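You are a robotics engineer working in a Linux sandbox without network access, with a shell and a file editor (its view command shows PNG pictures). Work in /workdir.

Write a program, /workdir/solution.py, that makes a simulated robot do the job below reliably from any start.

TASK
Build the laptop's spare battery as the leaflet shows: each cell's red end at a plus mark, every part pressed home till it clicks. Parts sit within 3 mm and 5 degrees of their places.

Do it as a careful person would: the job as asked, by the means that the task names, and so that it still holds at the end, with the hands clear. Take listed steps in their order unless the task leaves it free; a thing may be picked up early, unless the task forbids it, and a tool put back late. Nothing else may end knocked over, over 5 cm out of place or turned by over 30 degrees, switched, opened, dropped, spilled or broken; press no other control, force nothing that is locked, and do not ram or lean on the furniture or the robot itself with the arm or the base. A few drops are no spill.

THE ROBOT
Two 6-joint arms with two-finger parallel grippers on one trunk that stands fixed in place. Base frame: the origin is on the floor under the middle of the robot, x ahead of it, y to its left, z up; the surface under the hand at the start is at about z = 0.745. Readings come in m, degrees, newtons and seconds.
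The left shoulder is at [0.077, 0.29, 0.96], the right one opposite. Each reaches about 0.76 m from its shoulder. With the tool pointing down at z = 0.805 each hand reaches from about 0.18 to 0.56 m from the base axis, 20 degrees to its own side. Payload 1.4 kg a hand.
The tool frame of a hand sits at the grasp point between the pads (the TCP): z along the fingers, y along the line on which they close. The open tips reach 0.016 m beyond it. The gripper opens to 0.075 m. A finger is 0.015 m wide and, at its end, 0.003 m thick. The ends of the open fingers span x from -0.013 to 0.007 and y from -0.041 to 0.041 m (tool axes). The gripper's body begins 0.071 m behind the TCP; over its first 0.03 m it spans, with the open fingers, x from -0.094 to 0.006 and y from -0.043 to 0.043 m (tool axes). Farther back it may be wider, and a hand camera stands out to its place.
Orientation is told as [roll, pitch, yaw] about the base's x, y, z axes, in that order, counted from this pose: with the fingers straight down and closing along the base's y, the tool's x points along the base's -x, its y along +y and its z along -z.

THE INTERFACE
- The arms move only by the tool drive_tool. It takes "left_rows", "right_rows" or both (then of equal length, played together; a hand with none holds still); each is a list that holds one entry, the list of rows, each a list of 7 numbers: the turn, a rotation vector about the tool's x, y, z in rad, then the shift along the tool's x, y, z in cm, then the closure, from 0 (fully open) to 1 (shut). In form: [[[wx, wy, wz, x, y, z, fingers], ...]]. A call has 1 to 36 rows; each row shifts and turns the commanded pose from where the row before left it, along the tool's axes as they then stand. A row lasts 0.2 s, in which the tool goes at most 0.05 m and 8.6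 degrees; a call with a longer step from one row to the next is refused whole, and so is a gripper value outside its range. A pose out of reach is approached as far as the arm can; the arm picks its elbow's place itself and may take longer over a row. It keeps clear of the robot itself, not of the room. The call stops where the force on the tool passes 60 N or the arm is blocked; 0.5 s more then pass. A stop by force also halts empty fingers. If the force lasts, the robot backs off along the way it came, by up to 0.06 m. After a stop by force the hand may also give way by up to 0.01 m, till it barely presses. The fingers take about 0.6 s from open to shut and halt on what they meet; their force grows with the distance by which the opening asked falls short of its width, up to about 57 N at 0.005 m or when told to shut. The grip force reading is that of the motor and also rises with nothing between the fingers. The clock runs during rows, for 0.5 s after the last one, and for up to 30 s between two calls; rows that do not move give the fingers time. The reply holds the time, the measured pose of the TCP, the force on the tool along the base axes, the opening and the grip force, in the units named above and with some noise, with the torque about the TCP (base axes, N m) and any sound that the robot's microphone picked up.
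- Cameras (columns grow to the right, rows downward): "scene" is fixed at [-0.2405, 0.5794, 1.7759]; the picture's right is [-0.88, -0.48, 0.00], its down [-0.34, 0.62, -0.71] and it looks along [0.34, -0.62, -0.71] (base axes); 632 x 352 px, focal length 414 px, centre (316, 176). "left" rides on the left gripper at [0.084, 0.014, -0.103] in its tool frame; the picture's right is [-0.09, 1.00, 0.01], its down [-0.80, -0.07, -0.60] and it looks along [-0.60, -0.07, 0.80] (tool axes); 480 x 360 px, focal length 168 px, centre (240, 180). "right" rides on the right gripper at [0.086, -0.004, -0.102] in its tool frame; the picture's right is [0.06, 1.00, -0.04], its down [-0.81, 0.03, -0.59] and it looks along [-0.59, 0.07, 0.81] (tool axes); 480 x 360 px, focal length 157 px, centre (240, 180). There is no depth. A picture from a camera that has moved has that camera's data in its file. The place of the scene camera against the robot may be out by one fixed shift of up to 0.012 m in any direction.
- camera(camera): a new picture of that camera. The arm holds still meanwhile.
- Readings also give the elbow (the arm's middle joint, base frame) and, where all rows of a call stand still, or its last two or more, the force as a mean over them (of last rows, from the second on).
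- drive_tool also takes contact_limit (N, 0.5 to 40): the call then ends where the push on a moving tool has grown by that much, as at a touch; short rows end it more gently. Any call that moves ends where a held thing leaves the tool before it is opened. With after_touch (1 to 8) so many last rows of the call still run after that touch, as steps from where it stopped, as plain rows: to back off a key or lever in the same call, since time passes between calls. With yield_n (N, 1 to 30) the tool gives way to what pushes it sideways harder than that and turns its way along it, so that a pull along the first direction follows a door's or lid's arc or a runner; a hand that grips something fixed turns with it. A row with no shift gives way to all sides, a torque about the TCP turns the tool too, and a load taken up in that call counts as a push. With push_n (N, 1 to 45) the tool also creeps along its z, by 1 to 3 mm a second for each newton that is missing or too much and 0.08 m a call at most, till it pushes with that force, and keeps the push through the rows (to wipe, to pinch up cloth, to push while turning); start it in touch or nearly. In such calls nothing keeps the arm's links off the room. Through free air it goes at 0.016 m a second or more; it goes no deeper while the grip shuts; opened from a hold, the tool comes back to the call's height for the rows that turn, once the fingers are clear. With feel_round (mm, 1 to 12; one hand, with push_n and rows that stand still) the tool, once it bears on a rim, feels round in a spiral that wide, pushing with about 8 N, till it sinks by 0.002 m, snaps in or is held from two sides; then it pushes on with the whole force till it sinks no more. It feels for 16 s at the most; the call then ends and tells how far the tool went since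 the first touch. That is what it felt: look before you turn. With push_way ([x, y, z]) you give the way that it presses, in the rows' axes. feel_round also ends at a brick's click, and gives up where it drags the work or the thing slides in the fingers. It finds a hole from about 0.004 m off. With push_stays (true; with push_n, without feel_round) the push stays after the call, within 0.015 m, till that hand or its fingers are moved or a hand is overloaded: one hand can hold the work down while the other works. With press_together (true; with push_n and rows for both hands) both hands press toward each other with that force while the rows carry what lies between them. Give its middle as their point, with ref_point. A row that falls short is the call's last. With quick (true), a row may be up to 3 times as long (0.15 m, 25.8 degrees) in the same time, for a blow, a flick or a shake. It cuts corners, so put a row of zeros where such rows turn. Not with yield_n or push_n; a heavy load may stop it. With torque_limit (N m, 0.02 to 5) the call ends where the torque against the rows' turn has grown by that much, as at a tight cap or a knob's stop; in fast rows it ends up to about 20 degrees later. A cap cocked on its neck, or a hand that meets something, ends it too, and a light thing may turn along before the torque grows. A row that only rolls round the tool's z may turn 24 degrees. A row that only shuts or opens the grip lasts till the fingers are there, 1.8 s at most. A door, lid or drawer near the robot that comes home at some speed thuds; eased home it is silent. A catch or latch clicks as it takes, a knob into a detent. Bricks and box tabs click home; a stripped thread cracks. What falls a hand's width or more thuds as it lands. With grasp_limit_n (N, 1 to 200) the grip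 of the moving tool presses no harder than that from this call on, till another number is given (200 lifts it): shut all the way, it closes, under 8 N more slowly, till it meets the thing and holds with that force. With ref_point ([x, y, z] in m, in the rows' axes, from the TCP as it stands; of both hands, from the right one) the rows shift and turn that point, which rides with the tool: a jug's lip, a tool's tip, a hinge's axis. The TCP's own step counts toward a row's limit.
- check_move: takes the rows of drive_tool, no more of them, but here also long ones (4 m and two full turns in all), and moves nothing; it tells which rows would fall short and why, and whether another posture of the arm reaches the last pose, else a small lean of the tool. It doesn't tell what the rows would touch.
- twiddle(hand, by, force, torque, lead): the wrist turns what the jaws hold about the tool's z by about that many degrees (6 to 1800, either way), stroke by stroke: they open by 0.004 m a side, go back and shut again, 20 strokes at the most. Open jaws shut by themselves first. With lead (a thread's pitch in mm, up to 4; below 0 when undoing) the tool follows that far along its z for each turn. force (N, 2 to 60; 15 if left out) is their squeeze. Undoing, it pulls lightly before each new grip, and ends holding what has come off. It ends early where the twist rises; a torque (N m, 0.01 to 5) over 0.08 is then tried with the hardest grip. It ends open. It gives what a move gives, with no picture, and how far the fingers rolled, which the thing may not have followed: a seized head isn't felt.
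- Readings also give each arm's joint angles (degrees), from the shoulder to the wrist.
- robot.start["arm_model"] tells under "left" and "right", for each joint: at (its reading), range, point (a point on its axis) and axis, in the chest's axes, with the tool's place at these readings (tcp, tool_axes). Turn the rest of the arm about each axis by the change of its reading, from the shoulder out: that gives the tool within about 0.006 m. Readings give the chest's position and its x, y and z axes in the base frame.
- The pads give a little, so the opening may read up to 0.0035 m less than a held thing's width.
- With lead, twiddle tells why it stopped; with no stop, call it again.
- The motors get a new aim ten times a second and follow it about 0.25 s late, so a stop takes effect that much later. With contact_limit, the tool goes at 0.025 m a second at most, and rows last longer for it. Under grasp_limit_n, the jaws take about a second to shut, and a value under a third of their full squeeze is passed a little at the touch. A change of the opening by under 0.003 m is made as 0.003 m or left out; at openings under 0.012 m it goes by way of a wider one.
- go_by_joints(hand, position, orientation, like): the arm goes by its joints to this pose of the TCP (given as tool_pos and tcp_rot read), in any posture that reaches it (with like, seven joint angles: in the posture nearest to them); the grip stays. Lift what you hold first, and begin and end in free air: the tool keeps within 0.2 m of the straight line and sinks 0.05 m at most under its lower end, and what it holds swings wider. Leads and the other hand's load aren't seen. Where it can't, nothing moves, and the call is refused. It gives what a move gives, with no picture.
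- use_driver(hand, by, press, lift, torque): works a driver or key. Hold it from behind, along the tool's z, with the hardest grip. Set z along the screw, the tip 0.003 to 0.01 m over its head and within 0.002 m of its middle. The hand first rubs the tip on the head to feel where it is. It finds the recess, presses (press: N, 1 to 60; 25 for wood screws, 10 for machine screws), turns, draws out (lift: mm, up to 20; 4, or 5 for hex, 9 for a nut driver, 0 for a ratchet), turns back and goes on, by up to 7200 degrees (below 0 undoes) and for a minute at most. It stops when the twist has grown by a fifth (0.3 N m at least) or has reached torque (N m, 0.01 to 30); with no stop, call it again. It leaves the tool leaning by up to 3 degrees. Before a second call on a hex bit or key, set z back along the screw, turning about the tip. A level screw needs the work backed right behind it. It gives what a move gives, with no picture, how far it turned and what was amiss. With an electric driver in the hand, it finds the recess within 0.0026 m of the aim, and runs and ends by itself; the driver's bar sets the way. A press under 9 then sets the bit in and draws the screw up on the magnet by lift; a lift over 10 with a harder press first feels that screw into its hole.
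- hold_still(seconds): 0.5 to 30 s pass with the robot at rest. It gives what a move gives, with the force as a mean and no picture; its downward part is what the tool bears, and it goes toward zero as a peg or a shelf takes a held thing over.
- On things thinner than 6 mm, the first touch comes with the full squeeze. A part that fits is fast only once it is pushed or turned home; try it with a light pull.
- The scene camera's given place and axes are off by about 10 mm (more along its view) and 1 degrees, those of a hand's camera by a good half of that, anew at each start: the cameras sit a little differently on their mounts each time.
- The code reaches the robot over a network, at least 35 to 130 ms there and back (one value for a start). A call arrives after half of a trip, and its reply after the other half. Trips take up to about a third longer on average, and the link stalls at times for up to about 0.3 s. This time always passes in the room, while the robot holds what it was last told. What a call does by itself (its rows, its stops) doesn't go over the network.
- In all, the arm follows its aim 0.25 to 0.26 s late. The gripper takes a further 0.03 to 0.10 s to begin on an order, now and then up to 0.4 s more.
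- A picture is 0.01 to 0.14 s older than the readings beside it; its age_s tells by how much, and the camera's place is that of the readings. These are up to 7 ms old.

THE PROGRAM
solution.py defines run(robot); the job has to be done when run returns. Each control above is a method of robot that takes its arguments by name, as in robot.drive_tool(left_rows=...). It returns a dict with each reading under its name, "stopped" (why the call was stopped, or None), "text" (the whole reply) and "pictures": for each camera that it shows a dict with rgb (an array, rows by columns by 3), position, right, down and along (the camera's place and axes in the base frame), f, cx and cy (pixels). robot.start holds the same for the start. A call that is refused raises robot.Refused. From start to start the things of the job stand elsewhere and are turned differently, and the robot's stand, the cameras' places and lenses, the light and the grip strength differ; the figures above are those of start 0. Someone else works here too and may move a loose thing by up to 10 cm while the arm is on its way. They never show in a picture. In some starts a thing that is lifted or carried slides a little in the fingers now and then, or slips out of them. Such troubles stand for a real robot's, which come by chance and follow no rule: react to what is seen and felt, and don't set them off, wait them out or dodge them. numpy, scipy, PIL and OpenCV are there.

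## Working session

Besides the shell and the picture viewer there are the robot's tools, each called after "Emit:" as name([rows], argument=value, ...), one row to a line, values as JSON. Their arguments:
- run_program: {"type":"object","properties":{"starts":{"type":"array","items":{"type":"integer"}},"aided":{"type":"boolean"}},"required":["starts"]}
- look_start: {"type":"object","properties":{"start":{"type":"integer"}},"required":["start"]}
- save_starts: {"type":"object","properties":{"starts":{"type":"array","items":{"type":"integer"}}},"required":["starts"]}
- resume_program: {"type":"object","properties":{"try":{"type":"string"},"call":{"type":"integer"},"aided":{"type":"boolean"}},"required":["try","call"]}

Start 0 reads:
time: 0.0
left_tool_pos: [0.3089, 0.1267, 0.9978]
left_tcp_rot: [-0.4, 0.0, 0.0]
left_contact_force: [0.3, 0.4, 0.9]
left_moment: [0.01, -0.02, 0.03]
left_grip_width: 0.0751
left_grasp_force: 0.2
left_joint angles: [30.5, 15.0, 0.0, 83.5, 81.3, 89.7, 30.4]
left_elbow: [0.136, 0.255, 1.215]
right_tool_pos: [0.3115, -0.1162, 0.9735]
right_tcp_rot: [0.0, 0.6, 0.2]
right_contact_force: [0.1, -0.4, -0.4]
right_moment: [0.01, 0.0, -0.04]
right_grip_width: 0.0751
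right_grasp_force: 0.1
right_joint angles: [31.8, 17.2, 0.0, 86.2, 77.1, 89.7, 31.6]
right_elbow: [0.1431, -0.2478, 1.2121]
chest position: [-0.0, 0.0002, 0.9599]
chest axes: [[1.0, 0.0, 0.0], [0.0, 1.0, 0.0], [0.0, 0.0, 1.0]]
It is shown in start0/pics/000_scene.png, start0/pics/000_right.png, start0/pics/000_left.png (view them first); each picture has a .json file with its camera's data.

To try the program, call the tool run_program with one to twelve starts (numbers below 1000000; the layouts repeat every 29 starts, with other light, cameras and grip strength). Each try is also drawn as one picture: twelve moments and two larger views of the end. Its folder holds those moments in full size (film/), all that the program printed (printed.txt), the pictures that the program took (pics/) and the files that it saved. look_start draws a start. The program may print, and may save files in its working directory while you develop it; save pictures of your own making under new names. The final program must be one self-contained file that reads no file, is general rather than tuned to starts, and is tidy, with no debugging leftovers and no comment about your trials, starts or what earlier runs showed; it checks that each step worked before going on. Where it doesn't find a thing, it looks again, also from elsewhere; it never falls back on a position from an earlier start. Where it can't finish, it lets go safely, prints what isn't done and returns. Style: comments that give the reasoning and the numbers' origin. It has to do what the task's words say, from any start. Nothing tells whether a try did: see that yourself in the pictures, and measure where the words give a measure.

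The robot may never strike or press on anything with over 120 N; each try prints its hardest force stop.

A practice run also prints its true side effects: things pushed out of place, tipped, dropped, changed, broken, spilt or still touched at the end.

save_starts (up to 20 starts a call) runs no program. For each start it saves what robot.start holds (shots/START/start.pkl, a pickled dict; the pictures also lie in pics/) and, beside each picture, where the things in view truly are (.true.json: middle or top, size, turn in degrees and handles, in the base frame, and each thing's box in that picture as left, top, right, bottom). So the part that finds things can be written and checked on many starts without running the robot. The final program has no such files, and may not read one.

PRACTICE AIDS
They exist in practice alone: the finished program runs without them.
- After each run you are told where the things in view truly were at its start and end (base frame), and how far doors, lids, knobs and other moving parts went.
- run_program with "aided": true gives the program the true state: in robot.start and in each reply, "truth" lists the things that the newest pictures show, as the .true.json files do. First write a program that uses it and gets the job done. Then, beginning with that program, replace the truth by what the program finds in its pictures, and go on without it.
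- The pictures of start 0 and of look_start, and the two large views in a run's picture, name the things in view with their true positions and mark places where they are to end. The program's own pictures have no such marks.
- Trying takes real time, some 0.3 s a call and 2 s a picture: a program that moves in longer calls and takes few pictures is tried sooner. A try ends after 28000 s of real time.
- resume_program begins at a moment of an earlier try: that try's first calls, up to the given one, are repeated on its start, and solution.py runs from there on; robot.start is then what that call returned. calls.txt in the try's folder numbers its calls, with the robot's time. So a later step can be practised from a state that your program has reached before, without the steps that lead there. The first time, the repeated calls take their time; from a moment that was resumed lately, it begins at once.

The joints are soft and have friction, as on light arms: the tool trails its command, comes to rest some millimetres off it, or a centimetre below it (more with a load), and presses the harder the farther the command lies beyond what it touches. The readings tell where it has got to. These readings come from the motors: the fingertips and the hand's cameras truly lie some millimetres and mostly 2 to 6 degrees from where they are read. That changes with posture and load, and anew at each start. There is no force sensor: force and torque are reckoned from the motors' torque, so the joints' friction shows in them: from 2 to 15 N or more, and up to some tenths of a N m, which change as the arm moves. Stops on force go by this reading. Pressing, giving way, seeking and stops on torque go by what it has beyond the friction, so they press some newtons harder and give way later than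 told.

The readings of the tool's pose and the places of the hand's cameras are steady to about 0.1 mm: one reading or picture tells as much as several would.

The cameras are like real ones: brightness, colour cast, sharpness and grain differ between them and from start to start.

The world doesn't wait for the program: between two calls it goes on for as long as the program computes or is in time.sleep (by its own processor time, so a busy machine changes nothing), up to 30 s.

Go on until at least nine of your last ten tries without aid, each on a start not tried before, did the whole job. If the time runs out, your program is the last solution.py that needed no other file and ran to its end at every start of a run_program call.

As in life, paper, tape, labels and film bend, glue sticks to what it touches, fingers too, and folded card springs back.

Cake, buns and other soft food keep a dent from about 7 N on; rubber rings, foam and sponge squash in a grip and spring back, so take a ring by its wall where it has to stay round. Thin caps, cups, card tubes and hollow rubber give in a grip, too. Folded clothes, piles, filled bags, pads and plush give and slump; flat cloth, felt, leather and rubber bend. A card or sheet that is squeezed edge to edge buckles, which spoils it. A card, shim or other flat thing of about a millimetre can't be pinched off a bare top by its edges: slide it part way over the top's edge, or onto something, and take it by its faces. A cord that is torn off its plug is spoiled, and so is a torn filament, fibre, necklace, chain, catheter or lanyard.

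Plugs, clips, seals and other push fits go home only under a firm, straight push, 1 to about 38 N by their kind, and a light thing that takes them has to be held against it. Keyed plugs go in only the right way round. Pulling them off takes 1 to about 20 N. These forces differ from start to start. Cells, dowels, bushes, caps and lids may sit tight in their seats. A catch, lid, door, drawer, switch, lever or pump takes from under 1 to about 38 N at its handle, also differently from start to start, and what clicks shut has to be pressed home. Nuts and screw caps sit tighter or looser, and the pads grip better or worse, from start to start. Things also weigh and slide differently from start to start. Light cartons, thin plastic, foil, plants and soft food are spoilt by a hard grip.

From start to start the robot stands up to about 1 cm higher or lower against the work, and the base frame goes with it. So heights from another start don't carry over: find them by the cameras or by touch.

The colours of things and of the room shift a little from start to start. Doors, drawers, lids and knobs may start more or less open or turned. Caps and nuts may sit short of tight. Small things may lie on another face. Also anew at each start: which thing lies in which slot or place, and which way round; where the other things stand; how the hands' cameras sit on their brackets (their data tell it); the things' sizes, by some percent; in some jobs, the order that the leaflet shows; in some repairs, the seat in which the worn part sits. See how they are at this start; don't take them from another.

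```bash
cd /workdir; ls -laR . | head -50; cat start0/pics/*.json; nproc; free -g; python3 -c "import cv2, scipy, numpy; print(cv2.__version__, scipy.__version__, numpy.__version__)"
```

```text
.:
total 16
drwxr-xr-x  4 agent agent 4096 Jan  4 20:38 .
drwxr-xr-x 22 root  root  4096 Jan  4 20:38 ..
drwxr-xr-x  2 agent agent 4096 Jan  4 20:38 pics
drwxr-xr-x  3 agent agent 4096 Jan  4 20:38 start0

./pics:
total 8
drwxr-xr-x 2 agent agent 4096 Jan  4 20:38 .
drwxr-xr-x 4 agent agent 4096 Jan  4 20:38 ..

./start0:
total 12
drwxr-xr-x 3 agent agent 4096 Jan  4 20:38 .
drwxr-xr-x 4 agent agent 4096 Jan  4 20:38 ..
drwxr-xr-x 2 agent agent 4096 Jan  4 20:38 pics

./start0/pics:
total 888
drwxr-xr-x 2 agent agent   4096 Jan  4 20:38 .
drwxr-xr-x 3 agent agent   4096 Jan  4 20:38 ..
-rw-r--r-- 1 agent agent    198 Jan  1  1970 000_left.json
-rw-r--r-- 1 agent agent 249098 Jan  1  1970 000_left.png
-rw-r--r-- 1 agent agent    198 Jan  1  1970 000_right.json
-rw-r--r-- 1 agent agent 262773 Jan  1  1970 000_right.png
-rw-r--r-- 1 agent agent    199 Jan  1  1970 000_scene.json
-rw-r--r-- 1 agent agent 370353 Jan  1  1970 000_scene.png
{"position": [0.225, 0.1406, 1.1011], "right": [0.0953, 0.9952, -0.0208], "down": [0.7958, -0.0636, 0.6021], "along": [0.5979, -0.074, -0.7981], "f": 167.9, "cx": 240.0, "cy": 180.0, "age_s": 0.057}{"position": [0.2275, -0.1209, 1.0768], "right": [-0.0663, 0.9972, 0.0355], "down": [0.8121, 0.0333, 0.5826], "along": [0.5798, 0.0675, -0.812], "f": 157.3, "cx": 240.0, "cy": 180.0, "age_s": 0.038}{"position": [-0.2405, 0.5794, 1.7759], "right": [-0.877, -0.4804, 0.0], "down": [-0.3389, 0.6187, -0.7088], "along": [0.3405, -0.6216, -0.7054], "f": 414.3, "cx": 316.0, "cy": 176.0, "age_s": 0.034}2
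               total        used        free      shared  buff/cache   available
Mem:               3           0           3           0           0           3
Swap:              0           0           0
4.12.0 1.16.1 2.3.5
```

View /workdir/start0/pics/000_scene.png

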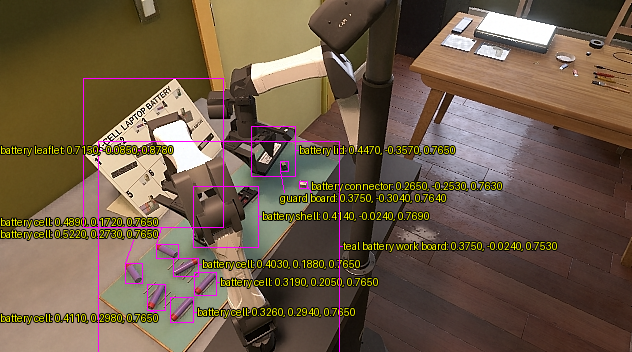

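View /workdir/start0/pics/000_right.png

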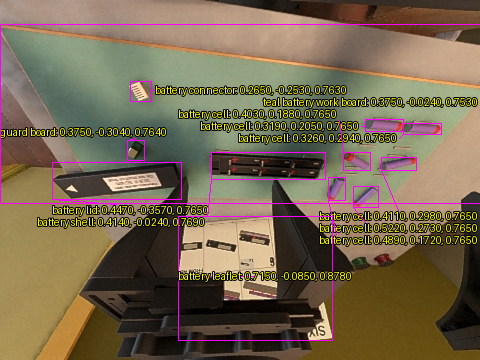

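View /workdir/start0/pics/000_left.png

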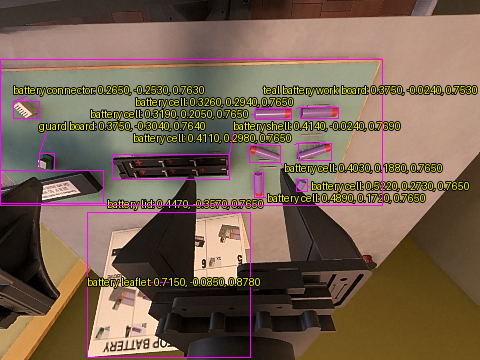

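Emit:
save_starts(starts=[0,1,2,3,4,5,6,7,8,9,10,11,12,13,14,15,16,17,18,19])

```text
shots/0: start.pkl, pics/000_scene.true.json, pics/000_right.true.json, pics/000_left.true.json
shots/1: start.pkl, pics/000_scene.true.json, pics/000_right.true.json, pics/000_left.true.json
shots/2: start.pkl, pics/000_scene.true.json, pics/000_right.true.json, pics/000_left.true.json
shots/3: start.pkl, pics/000_scene.true.json, pics/000_right.true.json, pics/000_left.true.json
shots/4: start.pkl, pics/000_scene.true.json, pics/000_right.true.json, pics/000_left.true.json
shots/5: start.pkl, pics/000_scene.true.json, pics/000_right.true.json, pics/000_left.true.json
shots/6: start.pkl, pics/000_scene.true.json, pics/000_right.true.json, pics/000_left.true.json
shots/7: start.pkl, pics/000_scene.true.json, pics/000_right.true.json, pics/000_left.true.json
shots/8: start.pkl, pics/000_scene.true.json, pics/000_right.true.json, pics/000_left.true.json
shots/9: start.pkl, pics/000_scene.true.json, pics/000_right.true.json, pics/000_left.true.json
shots/10: start.pkl, pics/000_scene.true.json, pics/000_right.true.json, pics/000_left.true.json
shots/11: start.pkl, pics/000_scene.true.json, pics/000_right.true.json, pics/000_left.true.json
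shots/12: start.pkl, pics/000_scene.true.json, pics/000_right.true.json, pics/000_left.true.json
shots/13: start.pkl, pics/000_scene.true.json, pics/000_right.true.json, pics/000_left.true.json
shots/14: start.pkl, pics/000_scene.true.json, pics/000_right.true.json, pics/000_left.true.json
shots/15: start.pkl, pics/000_scene.true.json, pics/000_right.true.json, pics/000_left.true.json
shots/16: start.pkl, pics/000_scene.true.json, pics/000_right.true.json, pics/000_left.true.json
shots/17: start.pkl, pics/000_scene.true.json, pics/000_right.true.json, pics/000_left.true.json
shots/18: start.pkl, pics/000_scene.true.json, pics/000_right.true.json, pics/000_left.true.json
shots/19: start.pkl, pics/000_scene.true.json, pics/000_right.true.json, pics/000_left.true.json
```

```bash
cd /workdir; ls shots/0 shots/0/pics; cat shots/0/pics/000_scene.true.json; echo; python3 -c "
import pickle
d=pickle.load(open('shots/0/start.pkl','rb'))
for k,v in d.items():
    if k=='pictures':
        for c,p in v.items(): print(c,{a:(b.shape if hasattr(b,'shape') and a=='rgb' else b) for a,b in p.items()})
    else: print(k,repr(v))
"
```

```text
shots/0:
pics
start.pkl

shots/0/pics:
000_left.json
000_left.png
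000_left.true.json
000_right.json
000_right.png
000_right.true.json
000_scene.json
000_scene.png
000_scene.true.json
{"time_s": 0.0, "things": [{"name": "battery cell", "centre": [0.326, 0.294, 0.765], "size": [0.067, 0.019, 0.019], "yaw": 86.0, "tilt": 0, "foot_top_z": [0.756, 0.775], "box": [170, 297, 193, 322]}, {"name": "battery cell", "centre": [0.411, 0.298, 0.765], "size": [0.067, 0.019, 0.019], "yaw": 105.0, "tilt": 0, "foot_top_z": [0.756, 0.775], "box": [147, 284, 165, 310]}, {"name": "battery cell", "centre": [0.522, 0.273, 0.765], "size": [0.067, 0.019, 0.019], "yaw": -19.0, "tilt": 0, "foot_top_z": [0.756, 0.775], "box": [125, 263, 142, 283]}, {"name": "battery cell", "centre": [0.319, 0.205, 0.765], "size": [0.067, 0.019, 0.019], "yaw": 86.0, "tilt": 0, "foot_top_z": [0.756, 0.775], "box": [194, 272, 216, 295]}, {"name": "battery cell", "centre": [0.403, 0.188, 0.765], "size": [0.067, 0.019, 0.019], "yaw": -115.0, "tilt": 0, "foot_top_z": [0.756, 0.775], "box": [173, 258, 198, 276]}, {"name": "battery cell", "centre": [0.489, 0.172, 0.765], "size": [0.067, 0.019, 0.019], "yaw": 0.0, "tilt": 0, "foot_top_z": [0.756, 0.775], "box": [156, 244, 178, 258]}, {"name": "guard board", "centre": [0.375, -0.304, 0.764], "size": [0.018, 0.041, 0.015], "yaw": 49.0, "tilt": 0, "foot_top_z": [0.756, 0.771], "box": [280, 161, 288, 171]}, {"name": "battery connector", "centre": [0.265, -0.253, 0.763], "size": [0.015, 0.023, 0.018], "yaw": 106.0, "tilt": 90, "foot_top_z": [0.756, 0.771], "box": [299, 181, 307, 188]}, {"name": "battery lid", "centre": [0.447, -0.357, 0.765], "size": [0.26, 0.057, 0.019], "yaw": -84.0, "tilt": 0, "foot_top_z": [0.756, 0.775], "box": [251, 126, 295, 176]}, {"name": "battery shell", "centre": [0.414, -0.024, 0.769], "size": [0.255, 0.051, 0.018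], "yaw": -94.0, "tilt": 0, "foot_top_z": [0.76, 0.778], "box": [193, 186, 258, 247]}, {"name": "teal battery work board", "centre": [0.375, -0.024, 0.753], "size": [0.815, 0.311, 0.014], "yaw": -94.0, "tilt": 0, "foot_top_z": [0.745, 0.76], "box": [98, 141, 339, 352]}, {"name": "battery leaflet", "centre": [0.715, -0.085, 0.878], "size": [0.42, 0.193, 0.265], "yaw": -85.0, "tilt": 0, "foot_top_z": [0.745, 1.011], "box": [83, 78, 223, 227]}]}
stopped None
text 'time: 0.0\nleft_tool_pos: [0.3089, 0.1267, 0.9978]\nleft_tcp_rot: [-0.4, 0.0, 0.0]\nleft_contact_force: [0.3, 0.4, 0.9]\nleft_moment: [0.01, -0.02, 0.03]\nleft_grip_width: 0.0751\nleft_grasp_force: 0.2\nleft_joint angles: [30.5, 15.0, 0.0, 83.5, 81.3, 89.7, 30.4]\nleft_elbow: [0.136, 0.255, 1.215]\nright_tool_pos: [0.3115, -0.1162, 0.9735]\nright_tcp_rot: [0.0, 0.6, 0.2]\nright_contact_force: [0.1, -0.4, -0.4]\nright_moment: [0.01, 0.0, -0.04]\nright_grip_width: 0.0751\nright_grasp_force: 0.1\nright_joint angles: [31.8, 17.2, 0.0, 86.2, 77.1, 89.7, 31.6]\nright_elbow: [0.1431, -0.2478, 1.2121]\nchest position: [-0.0, 0.0002, 0.9599]\nchest axes: [[1.0, 0.0, 0.0], [0.0, 1.0, 0.0], [0.0, 0.0, 1.0]]'
time 0.0
left_tool_pos [0.3089, 0.1267, 0.9978]
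left_tcp_rot [-0.4, 0.0, 0.0]
left_contact_force [0.3, 0.4, 0.9]
left_moment [0.01, -0.02, 0.03]
left_grip_width 0.0751
left_grasp_force 0.2
left_joint angles [30.5, 15.0, 0.0, 83.5, 81.3, 89.7, 30.4]
left_elbow [0.136, 0.255, 1.215]
right_tool_pos [0.3115, -0.1162, 0.9735]
right_tcp_rot [0.0, 0.6, 0.2]
right_contact_force [0.1, -0.4, -0.4]
right_moment [0.01, 0.0, -0.04]
right_grip_width 0.0751
right_grasp_force 0.1
right_joint angles [31.8, 17.2, 0.0, 86.2, 77.1, 89.7, 31.6]
right_elbow [0.1431, -0.2478, 1.2121]
chest position [-0.0, 0.0002, 0.9599]
chest axes [[1.0, 0.0, 0.0], [0.0, 1.0, 0.0], [0.0, 0.0, 1.0]]
scene {'position': array([-0.2405,  0.5794,  1.7759]), 'right': array([-0.877 , -0.4804,  0.    ]), 'down': array([-0.3389,  0.6187, -0.7088]), 'along': array([ 0.3405, -0.6216, -0.7054]), 'f': 414.3, 'cx': 316.0, 'cy': 176.0, 'age_s': 0.034, 'rgb': (352, 632, 3)}
right {'position': array([ 0.2275, -0.1209,  1.0768]), 'right': array([-0.0663,  0.9972,  0.0355]), 'down': array([0.8121, 0.0333, 0.5826]), 'along': array([ 0.5798,  0.0675, -0.812 ]), 'f': 157.3, 'cx': 240.0, 'cy': 180.0, 'age_s': 0.038, 'rgb': (360, 480, 3)}
left {'position': array([0.225 , 0.1406, 1.1011]), 'right': array([ 0.0953,  0.9952, -0.0208]), 'down': array([ 0.7958, -0.0636,  0.6021]), 'along': array([ 0.5979, -0.074 , -0.7981]), 'f': 167.9, 'cx': 240.0, 'cy': 180.0, 'age_s': 0.057, 'rgb': (360, 480, 3)}
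arm_model {'left': {'at': [30.46, 14.97, 0.0, 83.55, 81.28, 89.68, 30.44], 'range': [[-148.0, 173.0], [-88.0, 118.0], [0.0, 0.0], [2.0, 175.0], [-88.0, 88.0], [2.0, 178.0], [-118.0, 118.0]], 'point': [[0.06, 0.3, -0.0409], [0.0772, 0.2898, 0.0], [0.0772, 0.2898, 0.0], [0.136, 0.2553, 0.255], [0.3525, 0.128, 0.2781], [0.3868, 0.1078, 0.2043], [0.3528, 0.1276, 0.1688]], 'axis': [[0.0, 0.0, -1.0], [0.5069, 0.862, 0.0], [0.0, 0.0, 0.0], [0.5069, 0.862, 0.0], [0.5069, 0.862, 0.0], [0.862, -0.5069, 0.0036], [-0.0002, 0.0067, 1.0]], 'slides': [False, False, False, False, False, False, False], 'tcp': [0.3088, 0.1267, 0.0378], 'tool_axes': [[-1.0, 0.0003, -0.0002], [0.0003, 1.0, -0.0067], [0.0002, -0.0067, -1.0]]}, 'right': {'at': [31.77, 17.19, 0.0, 86.23, 77.09, 89.72, 31.61], 'range': [[-148.0, 173.0], [-88.0, 118.0], [0.0, 0.0], [2.0, 175.0], [-88.0, 88.0], [2.0, 178.0], [-118.0, 118.0]], 'point': [[0.06, -0.3, -0.0409], [0.077, -0.2894, 0.0], [0.077, -0.2894, 0.0], [0.1433, -0.2484, 0.2522], [0.3578, -0.1155, 0.2537], [0.3908, -0.0951, 0.1793], [0.3569, -0.1159, 0.1444]], 'axis': [[0.0, 0.0, 1.0], [-0.5266, 0.8501, 0.0], [0.0, 0.0, 0.0], [-0.5266, 0.8501, 0.0], [-0.5266, 0.8501, 0.0], [-0.8501, -0.5265, 0.009], [-0.0102, -0.0006, -0.9999]], 'slides': [False, False, False, False, False, False, False], 'tcp': [0.3115, -0.1161, 0.0138], 'tool_axes': [[-0.9999, -0.0028, 0.0102], [-0.0028, 1.0, -0.0006], [-0.0102, -0.0006, -0.9999]]}}
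```

```bash
cd /workdir; python3 -c "
import json,glob
for s in range(20):
    th={}
    seen=[]
    for c in ['scene','left','right']:
        for t in json.load(open(f'shots/{s}/pics/000_{c}.true.json'))['things']:
            k=(t['name'],tuple(t['centre']))
            if k not in th: th[k]=t
    print('---',s)
    for k,t in th.items():
        print('  ',t['name'][-12:],t['centre'],t['size'],t['yaw'],t['tilt'],t['foot_top_z'], {a:b for a,b in t.items() if a not in ('name','centre','size','yaw','tilt','foot_top_z','box')} or '')
" | head -150
```

```text
--- 0
   battery cell [0.326, 0.294, 0.765] [0.067, 0.019, 0.019] 86.0 0 [0.756, 0.775] 
   battery cell [0.411, 0.298, 0.765] [0.067, 0.019, 0.019] 105.0 0 [0.756, 0.775] 
   battery cell [0.522, 0.273, 0.765] [0.067, 0.019, 0.019] -19.0 0 [0.756, 0.775] 
   battery cell [0.319, 0.205, 0.765] [0.067, 0.019, 0.019] 86.0 0 [0.756, 0.775] 
   battery cell [0.403, 0.188, 0.765] [0.067, 0.019, 0.019] -115.0 0 [0.756, 0.775] 
   battery cell [0.489, 0.172, 0.765] [0.067, 0.019, 0.019] 0.0 0 [0.756, 0.775] 
   guard board [0.375, -0.304, 0.764] [0.018, 0.041, 0.015] 49.0 0 [0.756, 0.771] 
   ry connector [0.265, -0.253, 0.763] [0.015, 0.023, 0.018] 106.0 90 [0.756, 0.771] 
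   battery lid [0.447, -0.357, 0.765] [0.26, 0.057, 0.019] -84.0 0 [0.756, 0.775] 
   attery shell [0.414, -0.024, 0.769] [0.255, 0.051, 0.018] -94.0 0 [0.76, 0.778] 
   y work board [0.375, -0.024, 0.753] [0.815, 0.311, 0.014] -94.0 0 [0.745, 0.76] 
   tery leaflet [0.715, -0.085, 0.878] [0.42, 0.193, 0.265] -85.0 0 [0.745, 1.011] 
--- 1
   battery cell [0.375, 0.365, 0.758] [0.061, 0.017, 0.017] 42.0 0 [0.75, 0.767] 
   battery cell [0.419, 0.338, 0.758] [0.061, 0.017, 0.017] 85.0 0 [0.75, 0.767] 
   battery cell [0.535, 0.363, 0.758] [0.061, 0.017, 0.017] 91.0 0 [0.75, 0.767] 
   battery cell [0.381, 0.187, 0.758] [0.061, 0.017, 0.017] -43.0 0 [0.75, 0.767] 
   battery cell [0.452, 0.171, 0.758] [0.061, 0.017, 0.017] -53.0 0 [0.75, 0.767] 
   battery cell [0.498, 0.258, 0.758] [0.061, 0.017, 0.017] -5.0 0 [0.75, 0.767] 
   guard board [0.306, -0.281, 0.757] [0.017, 0.037, 0.014] 109.0 0 [0.75, 0.764] 
   ry connector [0.414, -0.219, 0.756] [0.013, 0.021, 0.016] -144.0 90 [0.75, 0.763] 
   battery lid [0.499, -0.262, 0.758] [0.237, 0.052, 0.017] 78.0 0 [0.75, 0.767] 
   water bottle [0.039, 0.697, 0.951] [0.064, 0.064, 0.213] 43.0 0 [0.844, 1.057] 
   lid [0.039, 0.697, 1.054] [0.032, 0.032, 0.013] 43.0 0 [1.048, 1.061] 
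   y work board [0.446, 0.007, 0.746] [0.789, 0.313, 0.014] -94.0 0 [0.739, 0.753] 
   attery shell [0.485, 0.005, 0.758] [0.232, 0.047, 0.016] -94.0 0 [0.75, 0.766] 
--- 2
   battery cell [0.288, 0.258, 0.775] [0.065, 0.018, 0.018] -83.0 0 [0.766, 0.784] 
   battery cell [0.387, 0.266, 0.775] [0.065, 0.018, 0.018] -81.0 0 [0.766, 0.784] 
   battery cell [0.476, 0.164, 0.775] [0.065, 0.018, 0.018] -80.0 0 [0.766, 0.784] 
   battery cell [0.346, 0.109, 0.775] [0.065, 0.018, 0.018] 97.0 0 [0.766, 0.784] 
   battery cell [0.376, 0.151, 0.775] [0.065, 0.018, 0.018] -85.0 0 [0.766, 0.784] 
   battery cell [0.52, 0.175, 0.775] [0.065, 0.018, 0.018] 98.0 0 [0.766, 0.784] 
   guard board [0.266, -0.407, 0.763] [0.018, 0.04, 0.015] -145.0 102 [0.752, 0.773] 
   ry connector [0.348, -0.292, 0.773] [0.014, 0.022, 0.018] -34.0 90 [0.766, 0.78] 
   battery lid [0.483, -0.359, 0.775] [0.253, 0.055, 0.018] 175.0 0 [0.766, 0.784] 
   y work board [0.41, -0.061, 0.762] [0.78, 0.296, 0.015] -85.0 0 [0.755, 0.77] 
   attery shell [0.446, -0.057, 0.778] [0.248, 0.05, 0.018] -85.0 0 [0.77, 0.787] 
--- 3
   battery cell [0.374, 0.355, 0.764] [0.064, 0.018, 0.018] 70.0 0 [0.755, 0.773] 
   battery cell [0.477, 0.35, 0.764] [0.064, 0.018, 0.018] -93.0 4 [0.755, 0.774] 
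   battery cell [0.572, 0.353, 0.764] [0.064, 0.018, 0.018] -75.0 0 [0.755, 0.773] 
   battery cell [0.361, 0.225, 0.764] [0.064, 0.018, 0.018] 81.0 0 [0.755, 0.773] 
   battery cell [0.473, 0.265, 0.764] [0.064, 0.018, 0.018] -93.0 4 [0.755, 0.774] 
   battery cell [0.575, 0.194, 0.764] [0.064, 0.018, 0.018] -71.0 0 [0.755, 0.773] 
   guard board [0.335, -0.288, 0.763] [0.018, 0.039, 0.015] -21.0 0 [0.755, 0.77] 
   ry connector [0.358, -0.229, 0.762] [0.014, 0.022, 0.017] -67.0 90 [0.755, 0.769] 
   battery lid [0.529, -0.218, 0.764] [0.248, 0.054, 0.018] -103.0 0 [0.755, 0.773] 
   y work board [0.477, 0.05, 0.752] [0.781, 0.309, 0.014] -93.0 0 [0.745, 0.759] 
   attery shell [0.515, 0.045, 0.766] [0.243, 0.049, 0.017] -93.0 1 [0.755, 0.776] 
--- 4
   battery cell [0.293, 0.33, 0.766] [0.061, 0.017, 0.017] 91.0 2 [0.757, 0.775] 
   battery cell [0.349, 0.331, 0.766] [0.061, 0.017, 0.017] -89.0 2 [0.757, 0.775] 
   battery cell [0.402, 0.4, 0.766] [0.061, 0.017, 0.017] -128.0 9 [0.756, 0.776] 
   battery cell [0.294, 0.242, 0.766] [0.061, 0.017, 0.017] 91.0 2 [0.757, 0.775] 
   battery cell [0.351, 0.244, 0.766] [0.061, 0.017, 0.017] -89.0 2 [0.757, 0.775] 
   battery cell [0.503, 0.239, 0.766] [0.061, 0.017, 0.017] -153.0 27 [0.754, 0.777] 
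   guard board [0.257, -0.218, 0.764] [0.017, 0.038, 0.014] 61.0 0 [0.757, 0.771] 
   ry connector [0.32, -0.226, 0.764] [0.014, 0.021, 0.016] -20.0 90 [0.757, 0.771] 
   battery lid [0.413, -0.291, 0.766] [0.238, 0.052, 0.017] -99.0 0 [0.757, 0.775] 
   y work board [0.37, 0.024, 0.754] [0.801, 0.301, 0.015] -89.0 0 [0.746, 0.761] 
   attery shell [0.407, 0.025, 0.766] [0.233, 0.047, 0.016] -89.0 0 [0.757, 0.774] 
--- 5
   battery cell [0.252, 0.303, 0.765] [0.061, 0.017, 0.017] -155.0 9 [0.756, 0.775] 
   battery cell [0.348, 0.308, 0.765] [0.061, 0.017, 0.017] -160.0 27 [0.754, 0.777] 
   battery cell [0.479, 0.265, 0.765] [0.061, 0.017, 0.017] -177.0 9 [0.756, 0.775] 
   battery cell [0.278, 0.145, 0.766] [0.061, 0.017, 0.017] 87.0 2 [0.757, 0.774] 
   battery cell [0.366, 0.194, 0.765] [0.061, 0.017, 0.017] 73.0 117 [0.754, 0.777] 
   battery cell [0.491, 0.208, 0.765] [0.061, 0.017, 0.017] 7.0 9 [0.756, 0.775] 
   ry connector [0.23, -0.33, 0.764] [0.014, 0.021, 0.016] 0.0 90 [0.757, 0.771] 
   battery lid [0.421, -0.411, 0.766] [0.239, 0.052, 0.017] 96.0 0 [0.757, 0.774] 
   attery shell [0.375, -0.079, 0.765] [0.233, 0.047, 0.016] -93.0 0 [0.757, 0.773] 
   y work board [0.337, -0.077, 0.754] [0.797, 0.3, 0.015] -93.0 0 [0.746, 0.761] 
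   tery leaflet [0.694, -0.056, 0.879] [0.42, 0.193, 0.265] -97.0 0 [0.746, 1.011] 
--- 6
   battery cell [0.25, 0.338, 0.771] [0.061, 0.017, 0.017] 51.0 0 [0.762, 0.779] 
   battery cell [0.328, 0.275, 0.771] [0.061, 0.017, 0.017] 89.0 4 [0.762, 0.78] 
   battery cell [0.415, 0.346, 0.771] [0.061, 0.017, 0.017] 171.0 0 [0.762, 0.779] 
   battery cell [0.267, 0.187, 0.771] [0.061, 0.017, 0.017] -91.0 4 [0.762, 0.78] 
   battery cell [0.327, 0.201, 0.771] [0.061, 0.017, 0.017] 88.0 7 [0.761, 0.78] 
   battery cell [0.424, 0.151, 0.771] [0.061, 0.017, 0.017] -92.0 0 [0.762, 0.779] 
   guard board [0.249, -0.358, 0.769] [0.017, 0.038, 0.014] 147.0 0 [0.762, 0.776] 
   ry connector [0.217, -0.32, 0.769] [0.014, 0.021, 0.017] 111.0 90 [0.762, 0.776] 
   battery lid [0.385, -0.273, 0.771] [0.24, 0.052, 0.017] -41.0 0 [0.762, 0.78] 
   y work board [0.338, -0.037, 0.759] [0.81, 0.316, 0.014] -91.0 0 [0.752, 0.766] 
   attery shell [0.377, -0.037, 0.77] [0.234, 0.047, 0.017] -91.0 0 [0.762, 0.779] 
   tery leaflet [0.678, -0.056, 0.884] [0.42, 0.193, 0.265] -95.0 0 [0.752, 1.017] 
--- 7
   battery cell [0.263, 0.19, 0.768] [0.063, 0.018, 0.018] -92.0 3 [0.759, 0.778] 
   battery cell [0.323, 0.188, 0.768] [0.063, 0.018, 0.018] 88.0 3 [0.759, 0.778] 
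   battery cell [0.429, 0.243, 0.768] [0.063, 0.018, 0.018] 43.0 0 [0.76, 0.777] 
   battery cell [0.28, 0.067, 0.768] [0.063, 0.018, 0.018] -104.0 0 [0.76, 0.777] 
   battery cell [0.32, 0.103, 0.768] [0.063, 0.018, 0.018] 88.0 3 [0.759, 0.778] 
   battery cell [0.465, 0.11, 0.768] [0.063, 0.018, 0.018] 45.0 0 [0.76, 0.777] 
   ry connector [0.228, -0.38, 0.767] [0.014, 0.021, 0.017] 125.0 90 [0.76, 0.774] 
   battery lid [0.384, -0.425, 0.769] [0.244, 0.053, 0.018] -9.0 0 [0.76, 0.777] 
   attery shell [0.369, -0.113, 0.768] [0.239, 0.048, 0.017] -92.0 0 [0.76, 0.777] 
   y work board [0.329, -0.112, 0.756] [0.781, 0.317, 0.015] -92.0 0 [0.749, 0.764] 
   tery leaflet [0.668, -0.218, 0.881] [0.42, 0.193, 0.265] -83.0 0 [0.749, 1.014] 
   hinge pack [0.525, -0.38, 0.63] [0.102, 0.037, 0.015] -47.0 0 [0.623, 0.638] 
   socket pack [0.584, -0.318, 0.631] [0.065, 0.04, 0.016] -44.0 0 [0.623, 0.639] 
--- 8
   battery cell [0.305, 0.292, 0.763] [0.062, 0.017, 0.017] 123.0 0 [0.754, 0.771] 
   battery cell [0.42, 0.317, 0.763] [0.062, 0.017, 0.017] -91.0 3 [0.754, 0.772] 
   battery cell [0.532, 0.254, 0.763] [0.062, 0.017, 0.017] 6.0 0 [0.754, 0.771] 
   battery cell [0.305, 0.172, 0.763] [0.062, 0.017, 0.017] 91.0 0 [0.754, 0.771] 
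   battery cell [0.386, 0.237, 0.766] [0.062, 0.017, 0.017] -17.0 0 [0.758, 0.775] 
   battery cell [0.526, 0.201, 0.763] [0.062, 0.017, 0.017] 100.0 0 [0.754, 0.771] 
   guard board [0.319, -0.292, 0.761] [0.017, 0.038, 0.014] -141.0 0 [0.754, 0.768] 
   ry connector [0.394, -0.208, 0.761] [0.014, 0.021, 0.017] 84.0 90 [0.754, 0.768] 
   battery lid [0.543, -0.316, 0.763] [0.241, 0.053, 0.018] -96.0 0 [0.754, 0.771] 
   y work board [0.428, 0.016, 0.751] [0.783, 0.298, 0.014] -91.0 0 [0.744, 0.758] 
   attery shell [0.465, 0.015, 0.762] [0.236, 0.048, 0.017] -91.0 0 [0.754, 0.771] 
--- 9
   battery cell [0.327, 0.248, 0.764] [0.065, 0.018, 0.018] 86.0 0 [0.754, 0.773] 
   battery cell [0.384, 0.244, 0.764] [0.065, 0.018, 0.018] -94.0 0 [0.754, 0.773] 
   battery cell [0.488, 0.244, 0.764] [0.065, 0.018, 0.018] 141.0 0 [0.754, 0.773] 
   battery cell [0.345, 0.17, 0.764] [0.065, 0.018, 0.018] -87.0 0 [0.754, 0.773] 
   battery cell [0.378, 0.157, 0.764] [0.065, 0.018, 0.018] -94.0 0 [0.754, 0.773] 
   battery cell [0.497, 0.088, 0.764] [0.065, 0.018, 0.018] -8.0 0 [0.754, 0.773] 
   guard board [0.446, -0.289, 0.762] [0.018, 0.04, 0.015] -22.0 0 [0.754, 0.77] 
   ry connector [0.211, -0.358, 0.762] [0.014, 0.022, 0.018] 166.0 90 [0.754, 0.769] 
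   battery lid [0.459, -0.409, 0.764] [0.254, 0.055, 0.018] -24.0 0 [0.754, 0.773] 
   attery shell [0.416, -0.068, 0.767] [0.248, 0.05, 0.018] -94.0 0 [0.758, 0.776] 
   y work board [0.379, -0.064, 0.751] [0.802, 0.304, 0.014] -94.0 0 [0.744, 0.758] 
   tery leaflet [0.722, -0.11, 0.877] [0.42, 0.193, 0.265] -96.0 0 [0.744, 1.01] 
--- 10
   battery cell [0.398, 0.282, 0.77] [0.062, 0.017, 0.017] -95.0 1 [0.761, 0.779] 
   battery cell [0.456, 0.276, 0.77] [0.062, 0.017, 0.017] 85.0 1 [0.761, 0.779] 
   battery cell [0.579, 0.274, 0.77] [0.062, 0.017, 0.017] 115.0 21 [0.759, 0.781] 
   battery cell [0.311, 0.141, 0.77] [0.062, 0.017, 0.017] -75.0 117 [0.758, 0.782] 
   battery cell [0.487, 0.263, 0.77] [0.062, 0.017, 0.017] -90.0 9 [0.76, 0.78] 
   battery cell [0.607, 0.161, 0.77] [0.062, 0.017, 0.017] 175.0 27 [0.758, 0.782] 
   guard board [0.361, -0.375, 0.769] [0.017, 0.038, 0.014] 164.0 0 [0.761, 0.776] 
   ry connector [0.288, -0.285, 0.768] [0.014, 0.021, 0.017] -112.0 90 [0.761, 0.775] 
   battery lid [0.498, -0.287, 0.77] [0.244, 0.053, 0.018] 162.0 0 [0.761, 0.779] 
   y work board [0.444, -0.027, 0.758] [0.79, 0.308, 0.015] -95.0 0 [0.751, 0.765] 
   attery shell [0.482, -0.03, 0.77] [0.238, 0.048, 0.017] -95.0 0 [0.761, 0.778] 
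--- 11
   battery cell [0.329, 0.31, 0.76] [0.063, 0.018, 0.018] 137.0 9 [0.75, 0.77] 
   battery cell [0.446, 0.288, 0.76] [0.063, 0.018, 0.018] 89.0 0 [0.751, 0.769] 
   battery cell [0.512, 0.349, 0.76] [0.063, 0.018, 0.018] -3.0 9 [0.75, 0.77] 
   battery cell [0.377, 0.243, 0.76] [0.063, 0.018, 0.018] -26.0 9 [0.75, 0.77] 
   battery cell [0.445, 0.2, 0.76] [0.063, 0.018, 0.018] -91.0 0 [0.751, 0.769] 
   battery cell [0.51, 0.161, 0.76] [0.063, 0.018, 0.018] -168.0 9 [0.75, 0.77] 
   guard board [0.397, -0.317, 0.758] [0.017, 0.039, 0.014] 81.0 0 [0.751, 0.766] 
   ry connector [0.442, -0.259, 0.758] [0.014, 0.021, 0.017] 46.0 90 [0.751, 0.765] 
   battery lid [0.558, -0.296, 0.76] [0.244, 0.053, 0.018] -118.0 0 [0.751, 0.769] 
   y work board [0.456, -0.019, 0.748] [0.801, 0.297, 0.014] -91.0 0 [0.741, 0.755] Exception ignored on flushing sys.stdout:
BrokenPipeError: [Errno 32] Broken pipe
```

```bash
cd /workdir; mkdir -p v; python3 -c "
from PIL import Image
im=Image.open('shots/0/pics/000_scene.png').crop((60,60,380,352)).resize((1280,1168),Image.LANCZOS); im.save('v/a.png')
W=Image.new('RGB',(632*3,352*3))
for i in range(9):
    W.paste(Image.open(f'shots/{i+1}/pics/000_scene.png'),((i%3)*632,(i//3)*352))
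W.save('v/b.png')
"
```

```text
(no output)
```

View /workdir/v/b.png

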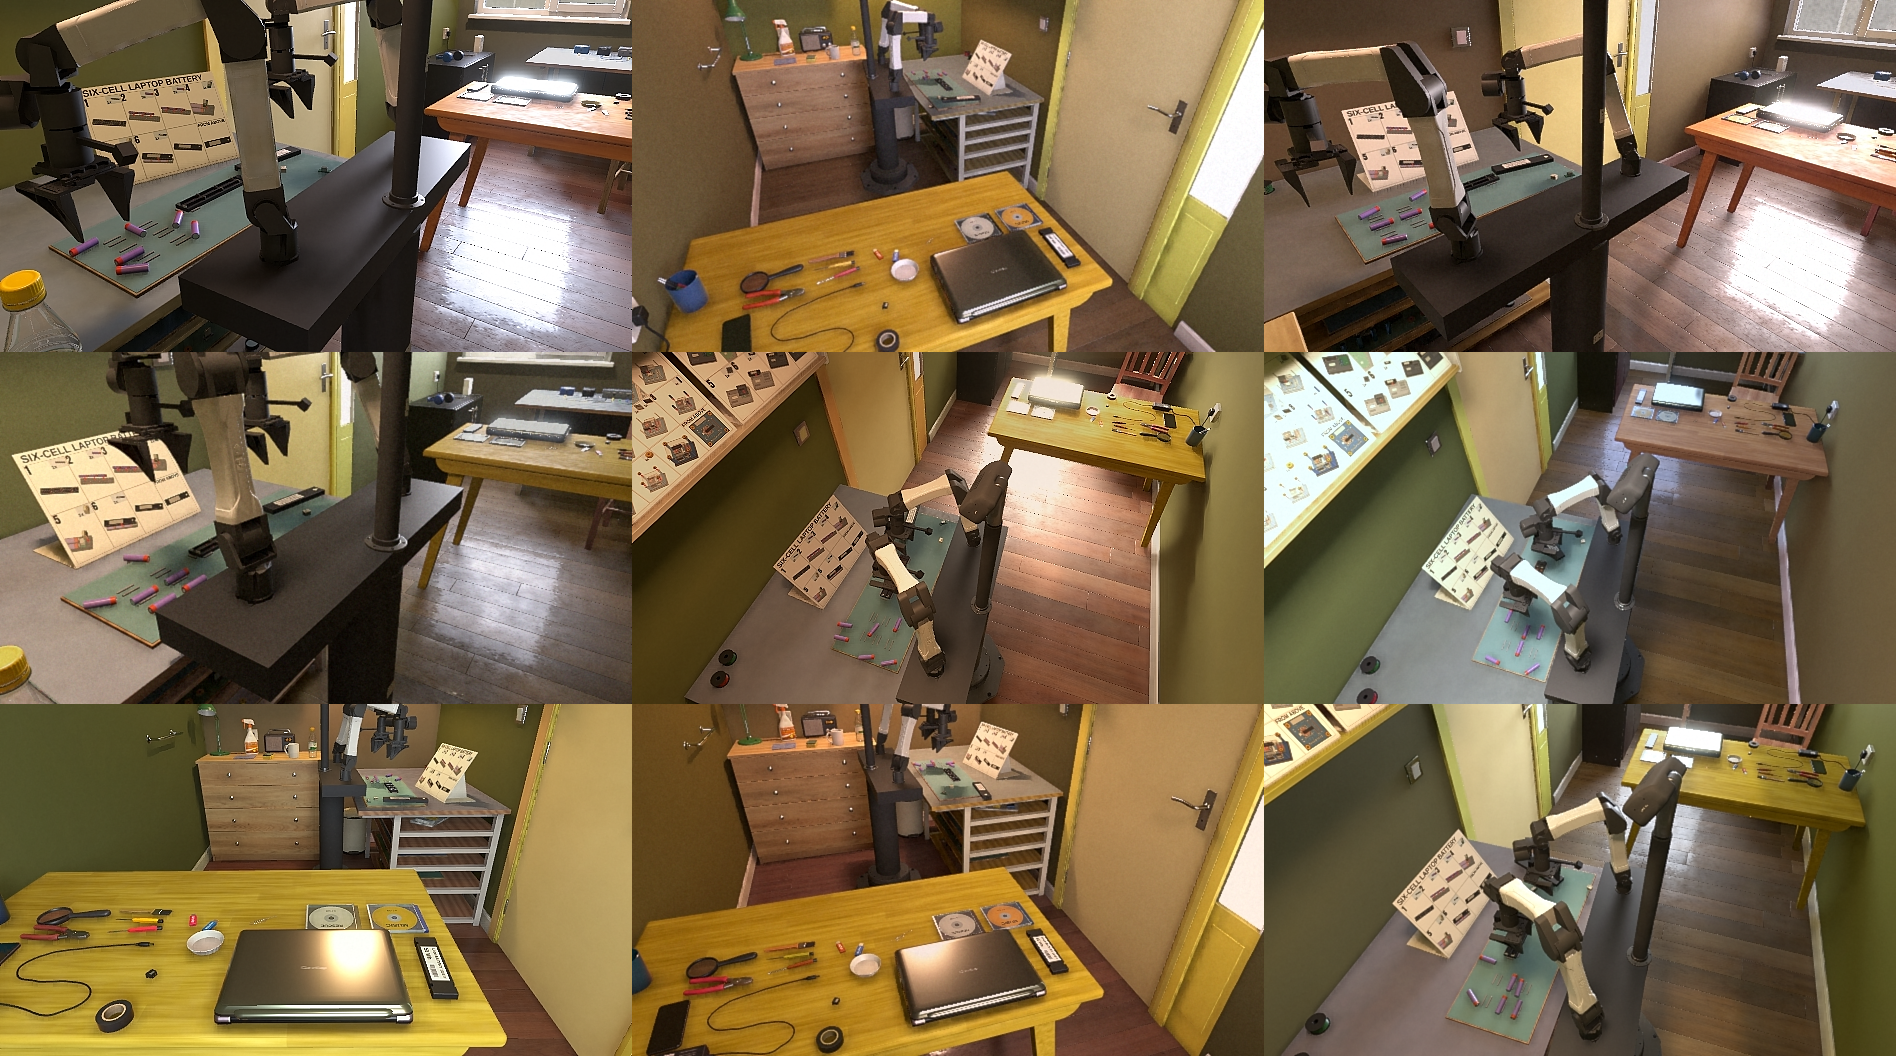

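```bash
cd /workdir; python3 -c "
from PIL import Image
W=Image.new('RGB',(480*4,360*3))
for i in range(6):
    for j,c in enumerate(['right','left']):
        k=i*2+j
        W.paste(Image.open(f'shots/{i}/pics/000_{c}.png'),((k%4)*480,(k//4)*360))
W.save('v/b.png')
"; python3 -c "
import json,glob
for s in range(20):
    th={}
    for c in ['scene','left','right']:
        for t in json.load(open(f'shots/{s}/pics/000_{c}.true.json'))['things']:
            th[t['name']]=t
    print(s, ' | '.join(f\"{n[-5:]} {th[n]['centre']} {th[n]['yaw']:.0f} {th[n]['tilt']}\" for n in ['battery shell','guard board','battery connector','battery lid'] if n in th), th['battery shell']['size'][0])
"
```

```text
0 shell [0.414, -0.024, 0.769] -94 0 | board [0.375, -0.304, 0.764] 49 0 | ector [0.265, -0.253, 0.763] 106 90 | y lid [0.447, -0.357, 0.765] -84 0 0.255
1 shell [0.485, 0.005, 0.758] -94 0 | board [0.306, -0.281, 0.757] 109 0 | ector [0.414, -0.219, 0.756] -144 90 | y lid [0.499, -0.262, 0.758] 78 0 0.232
2 shell [0.446, -0.057, 0.778] -85 0 | board [0.266, -0.407, 0.763] -145 102 | ector [0.348, -0.292, 0.773] -34 90 | y lid [0.483, -0.359, 0.775] 175 0 0.248
3 shell [0.515, 0.045, 0.766] -93 1 | board [0.335, -0.288, 0.763] -21 0 | ector [0.358, -0.229, 0.762] -67 90 | y lid [0.529, -0.218, 0.764] -103 0 0.243
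4 shell [0.407, 0.025, 0.766] -89 0 | board [0.257, -0.218, 0.764] 61 0 | ector [0.32, -0.226, 0.764] -20 90 | y lid [0.413, -0.291, 0.766] -99 0 0.233
5 shell [0.375, -0.079, 0.765] -93 0 | ector [0.23, -0.33, 0.764] 0 90 | y lid [0.421, -0.411, 0.766] 96 0 0.233
6 shell [0.377, -0.037, 0.77] -91 0 | board [0.249, -0.358, 0.769] 147 0 | ector [0.217, -0.32, 0.769] 111 90 | y lid [0.385, -0.273, 0.771] -41 0 0.234
7 shell [0.369, -0.113, 0.768] -92 0 | ector [0.228, -0.38, 0.767] 125 90 | y lid [0.384, -0.425, 0.769] -9 0 0.239
8 shell [0.465, 0.015, 0.762] -91 0 | board [0.319, -0.292, 0.761] -141 0 | ector [0.394, -0.208, 0.761] 84 90 | y lid [0.543, -0.316, 0.763] -96 0 0.236
9 shell [0.416, -0.068, 0.767] -94 0 | board [0.446, -0.289, 0.762] -22 0 | ector [0.211, -0.358, 0.762] 166 90 | y lid [0.459, -0.409, 0.764] -24 0 0.248
10 shell [0.482, -0.03, 0.77] -95 0 | board [0.361, -0.375, 0.769] 164 0 | ector [0.288, -0.285, 0.768] -112 90 | y lid [0.498, -0.287, 0.77] 162 0 0.238
11 shell [0.493, -0.02, 0.76] -91 0 | board [0.397, -0.317, 0.758] 81 0 | ector [0.442, -0.259, 0.758] 46 90 | y lid [0.558, -0.296, 0.76] -118 0 0.239
12 shell [0.455, 0.089, 0.771] -84 0 | board [0.324, -0.239, 0.77] 153 0 | ector [0.567, -0.197, 0.77] -80 90 | y lid [0.553, -0.128, 0.772] -167 0 0.23
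13 shell [0.383, -0.078, 0.756] -97 0 | board [0.336, -0.295, 0.754] -14 0 | y lid [0.456, -0.335, 0.756] -138 0 0.243
14 shell [0.413, -0.131, 0.774] -95 0 | board [0.312, -0.448, 0.772] 72 0 | y lid [0.422, -0.417, 0.774] 53 0 0.239
15 shell [0.54, 0.047, 0.765] -95 1 | board [0.34, -0.241, 0.762] -22 0 | ector [0.497, -0.196, 0.762] 84 90 | y lid [0.493, -0.303, 0.764] 165 0 0.25
16 shell [0.384, -0.068, 0.76] -93 0 | board [0.311, -0.259, 0.759] 99 0 | y lid [0.43, -0.375, 0.76] -145 0 0.233
17 shell [0.458, -0.051, 0.777] -85 0 | board [0.308, -0.296, 0.772] 76 0 | ector [0.343, -0.264, 0.772] -163 90 | y lid [0.536, -0.262, 0.774] 69 0 0.251
18 shell [0.449, 0.046, 0.764] -85 0 | board [0.323, -0.157, 0.762] -2 0 | ector [0.381, -0.347, 0.762] 61 90 | y lid [0.405, -0.234, 0.764] 24 0 0.238
19 shell [0.392, -0.017, 0.76] -92 0 | board [0.36, -0.303, 0.759] 129 0 | y lid [0.419, -0.277, 0.761] -81 0 0.244
```

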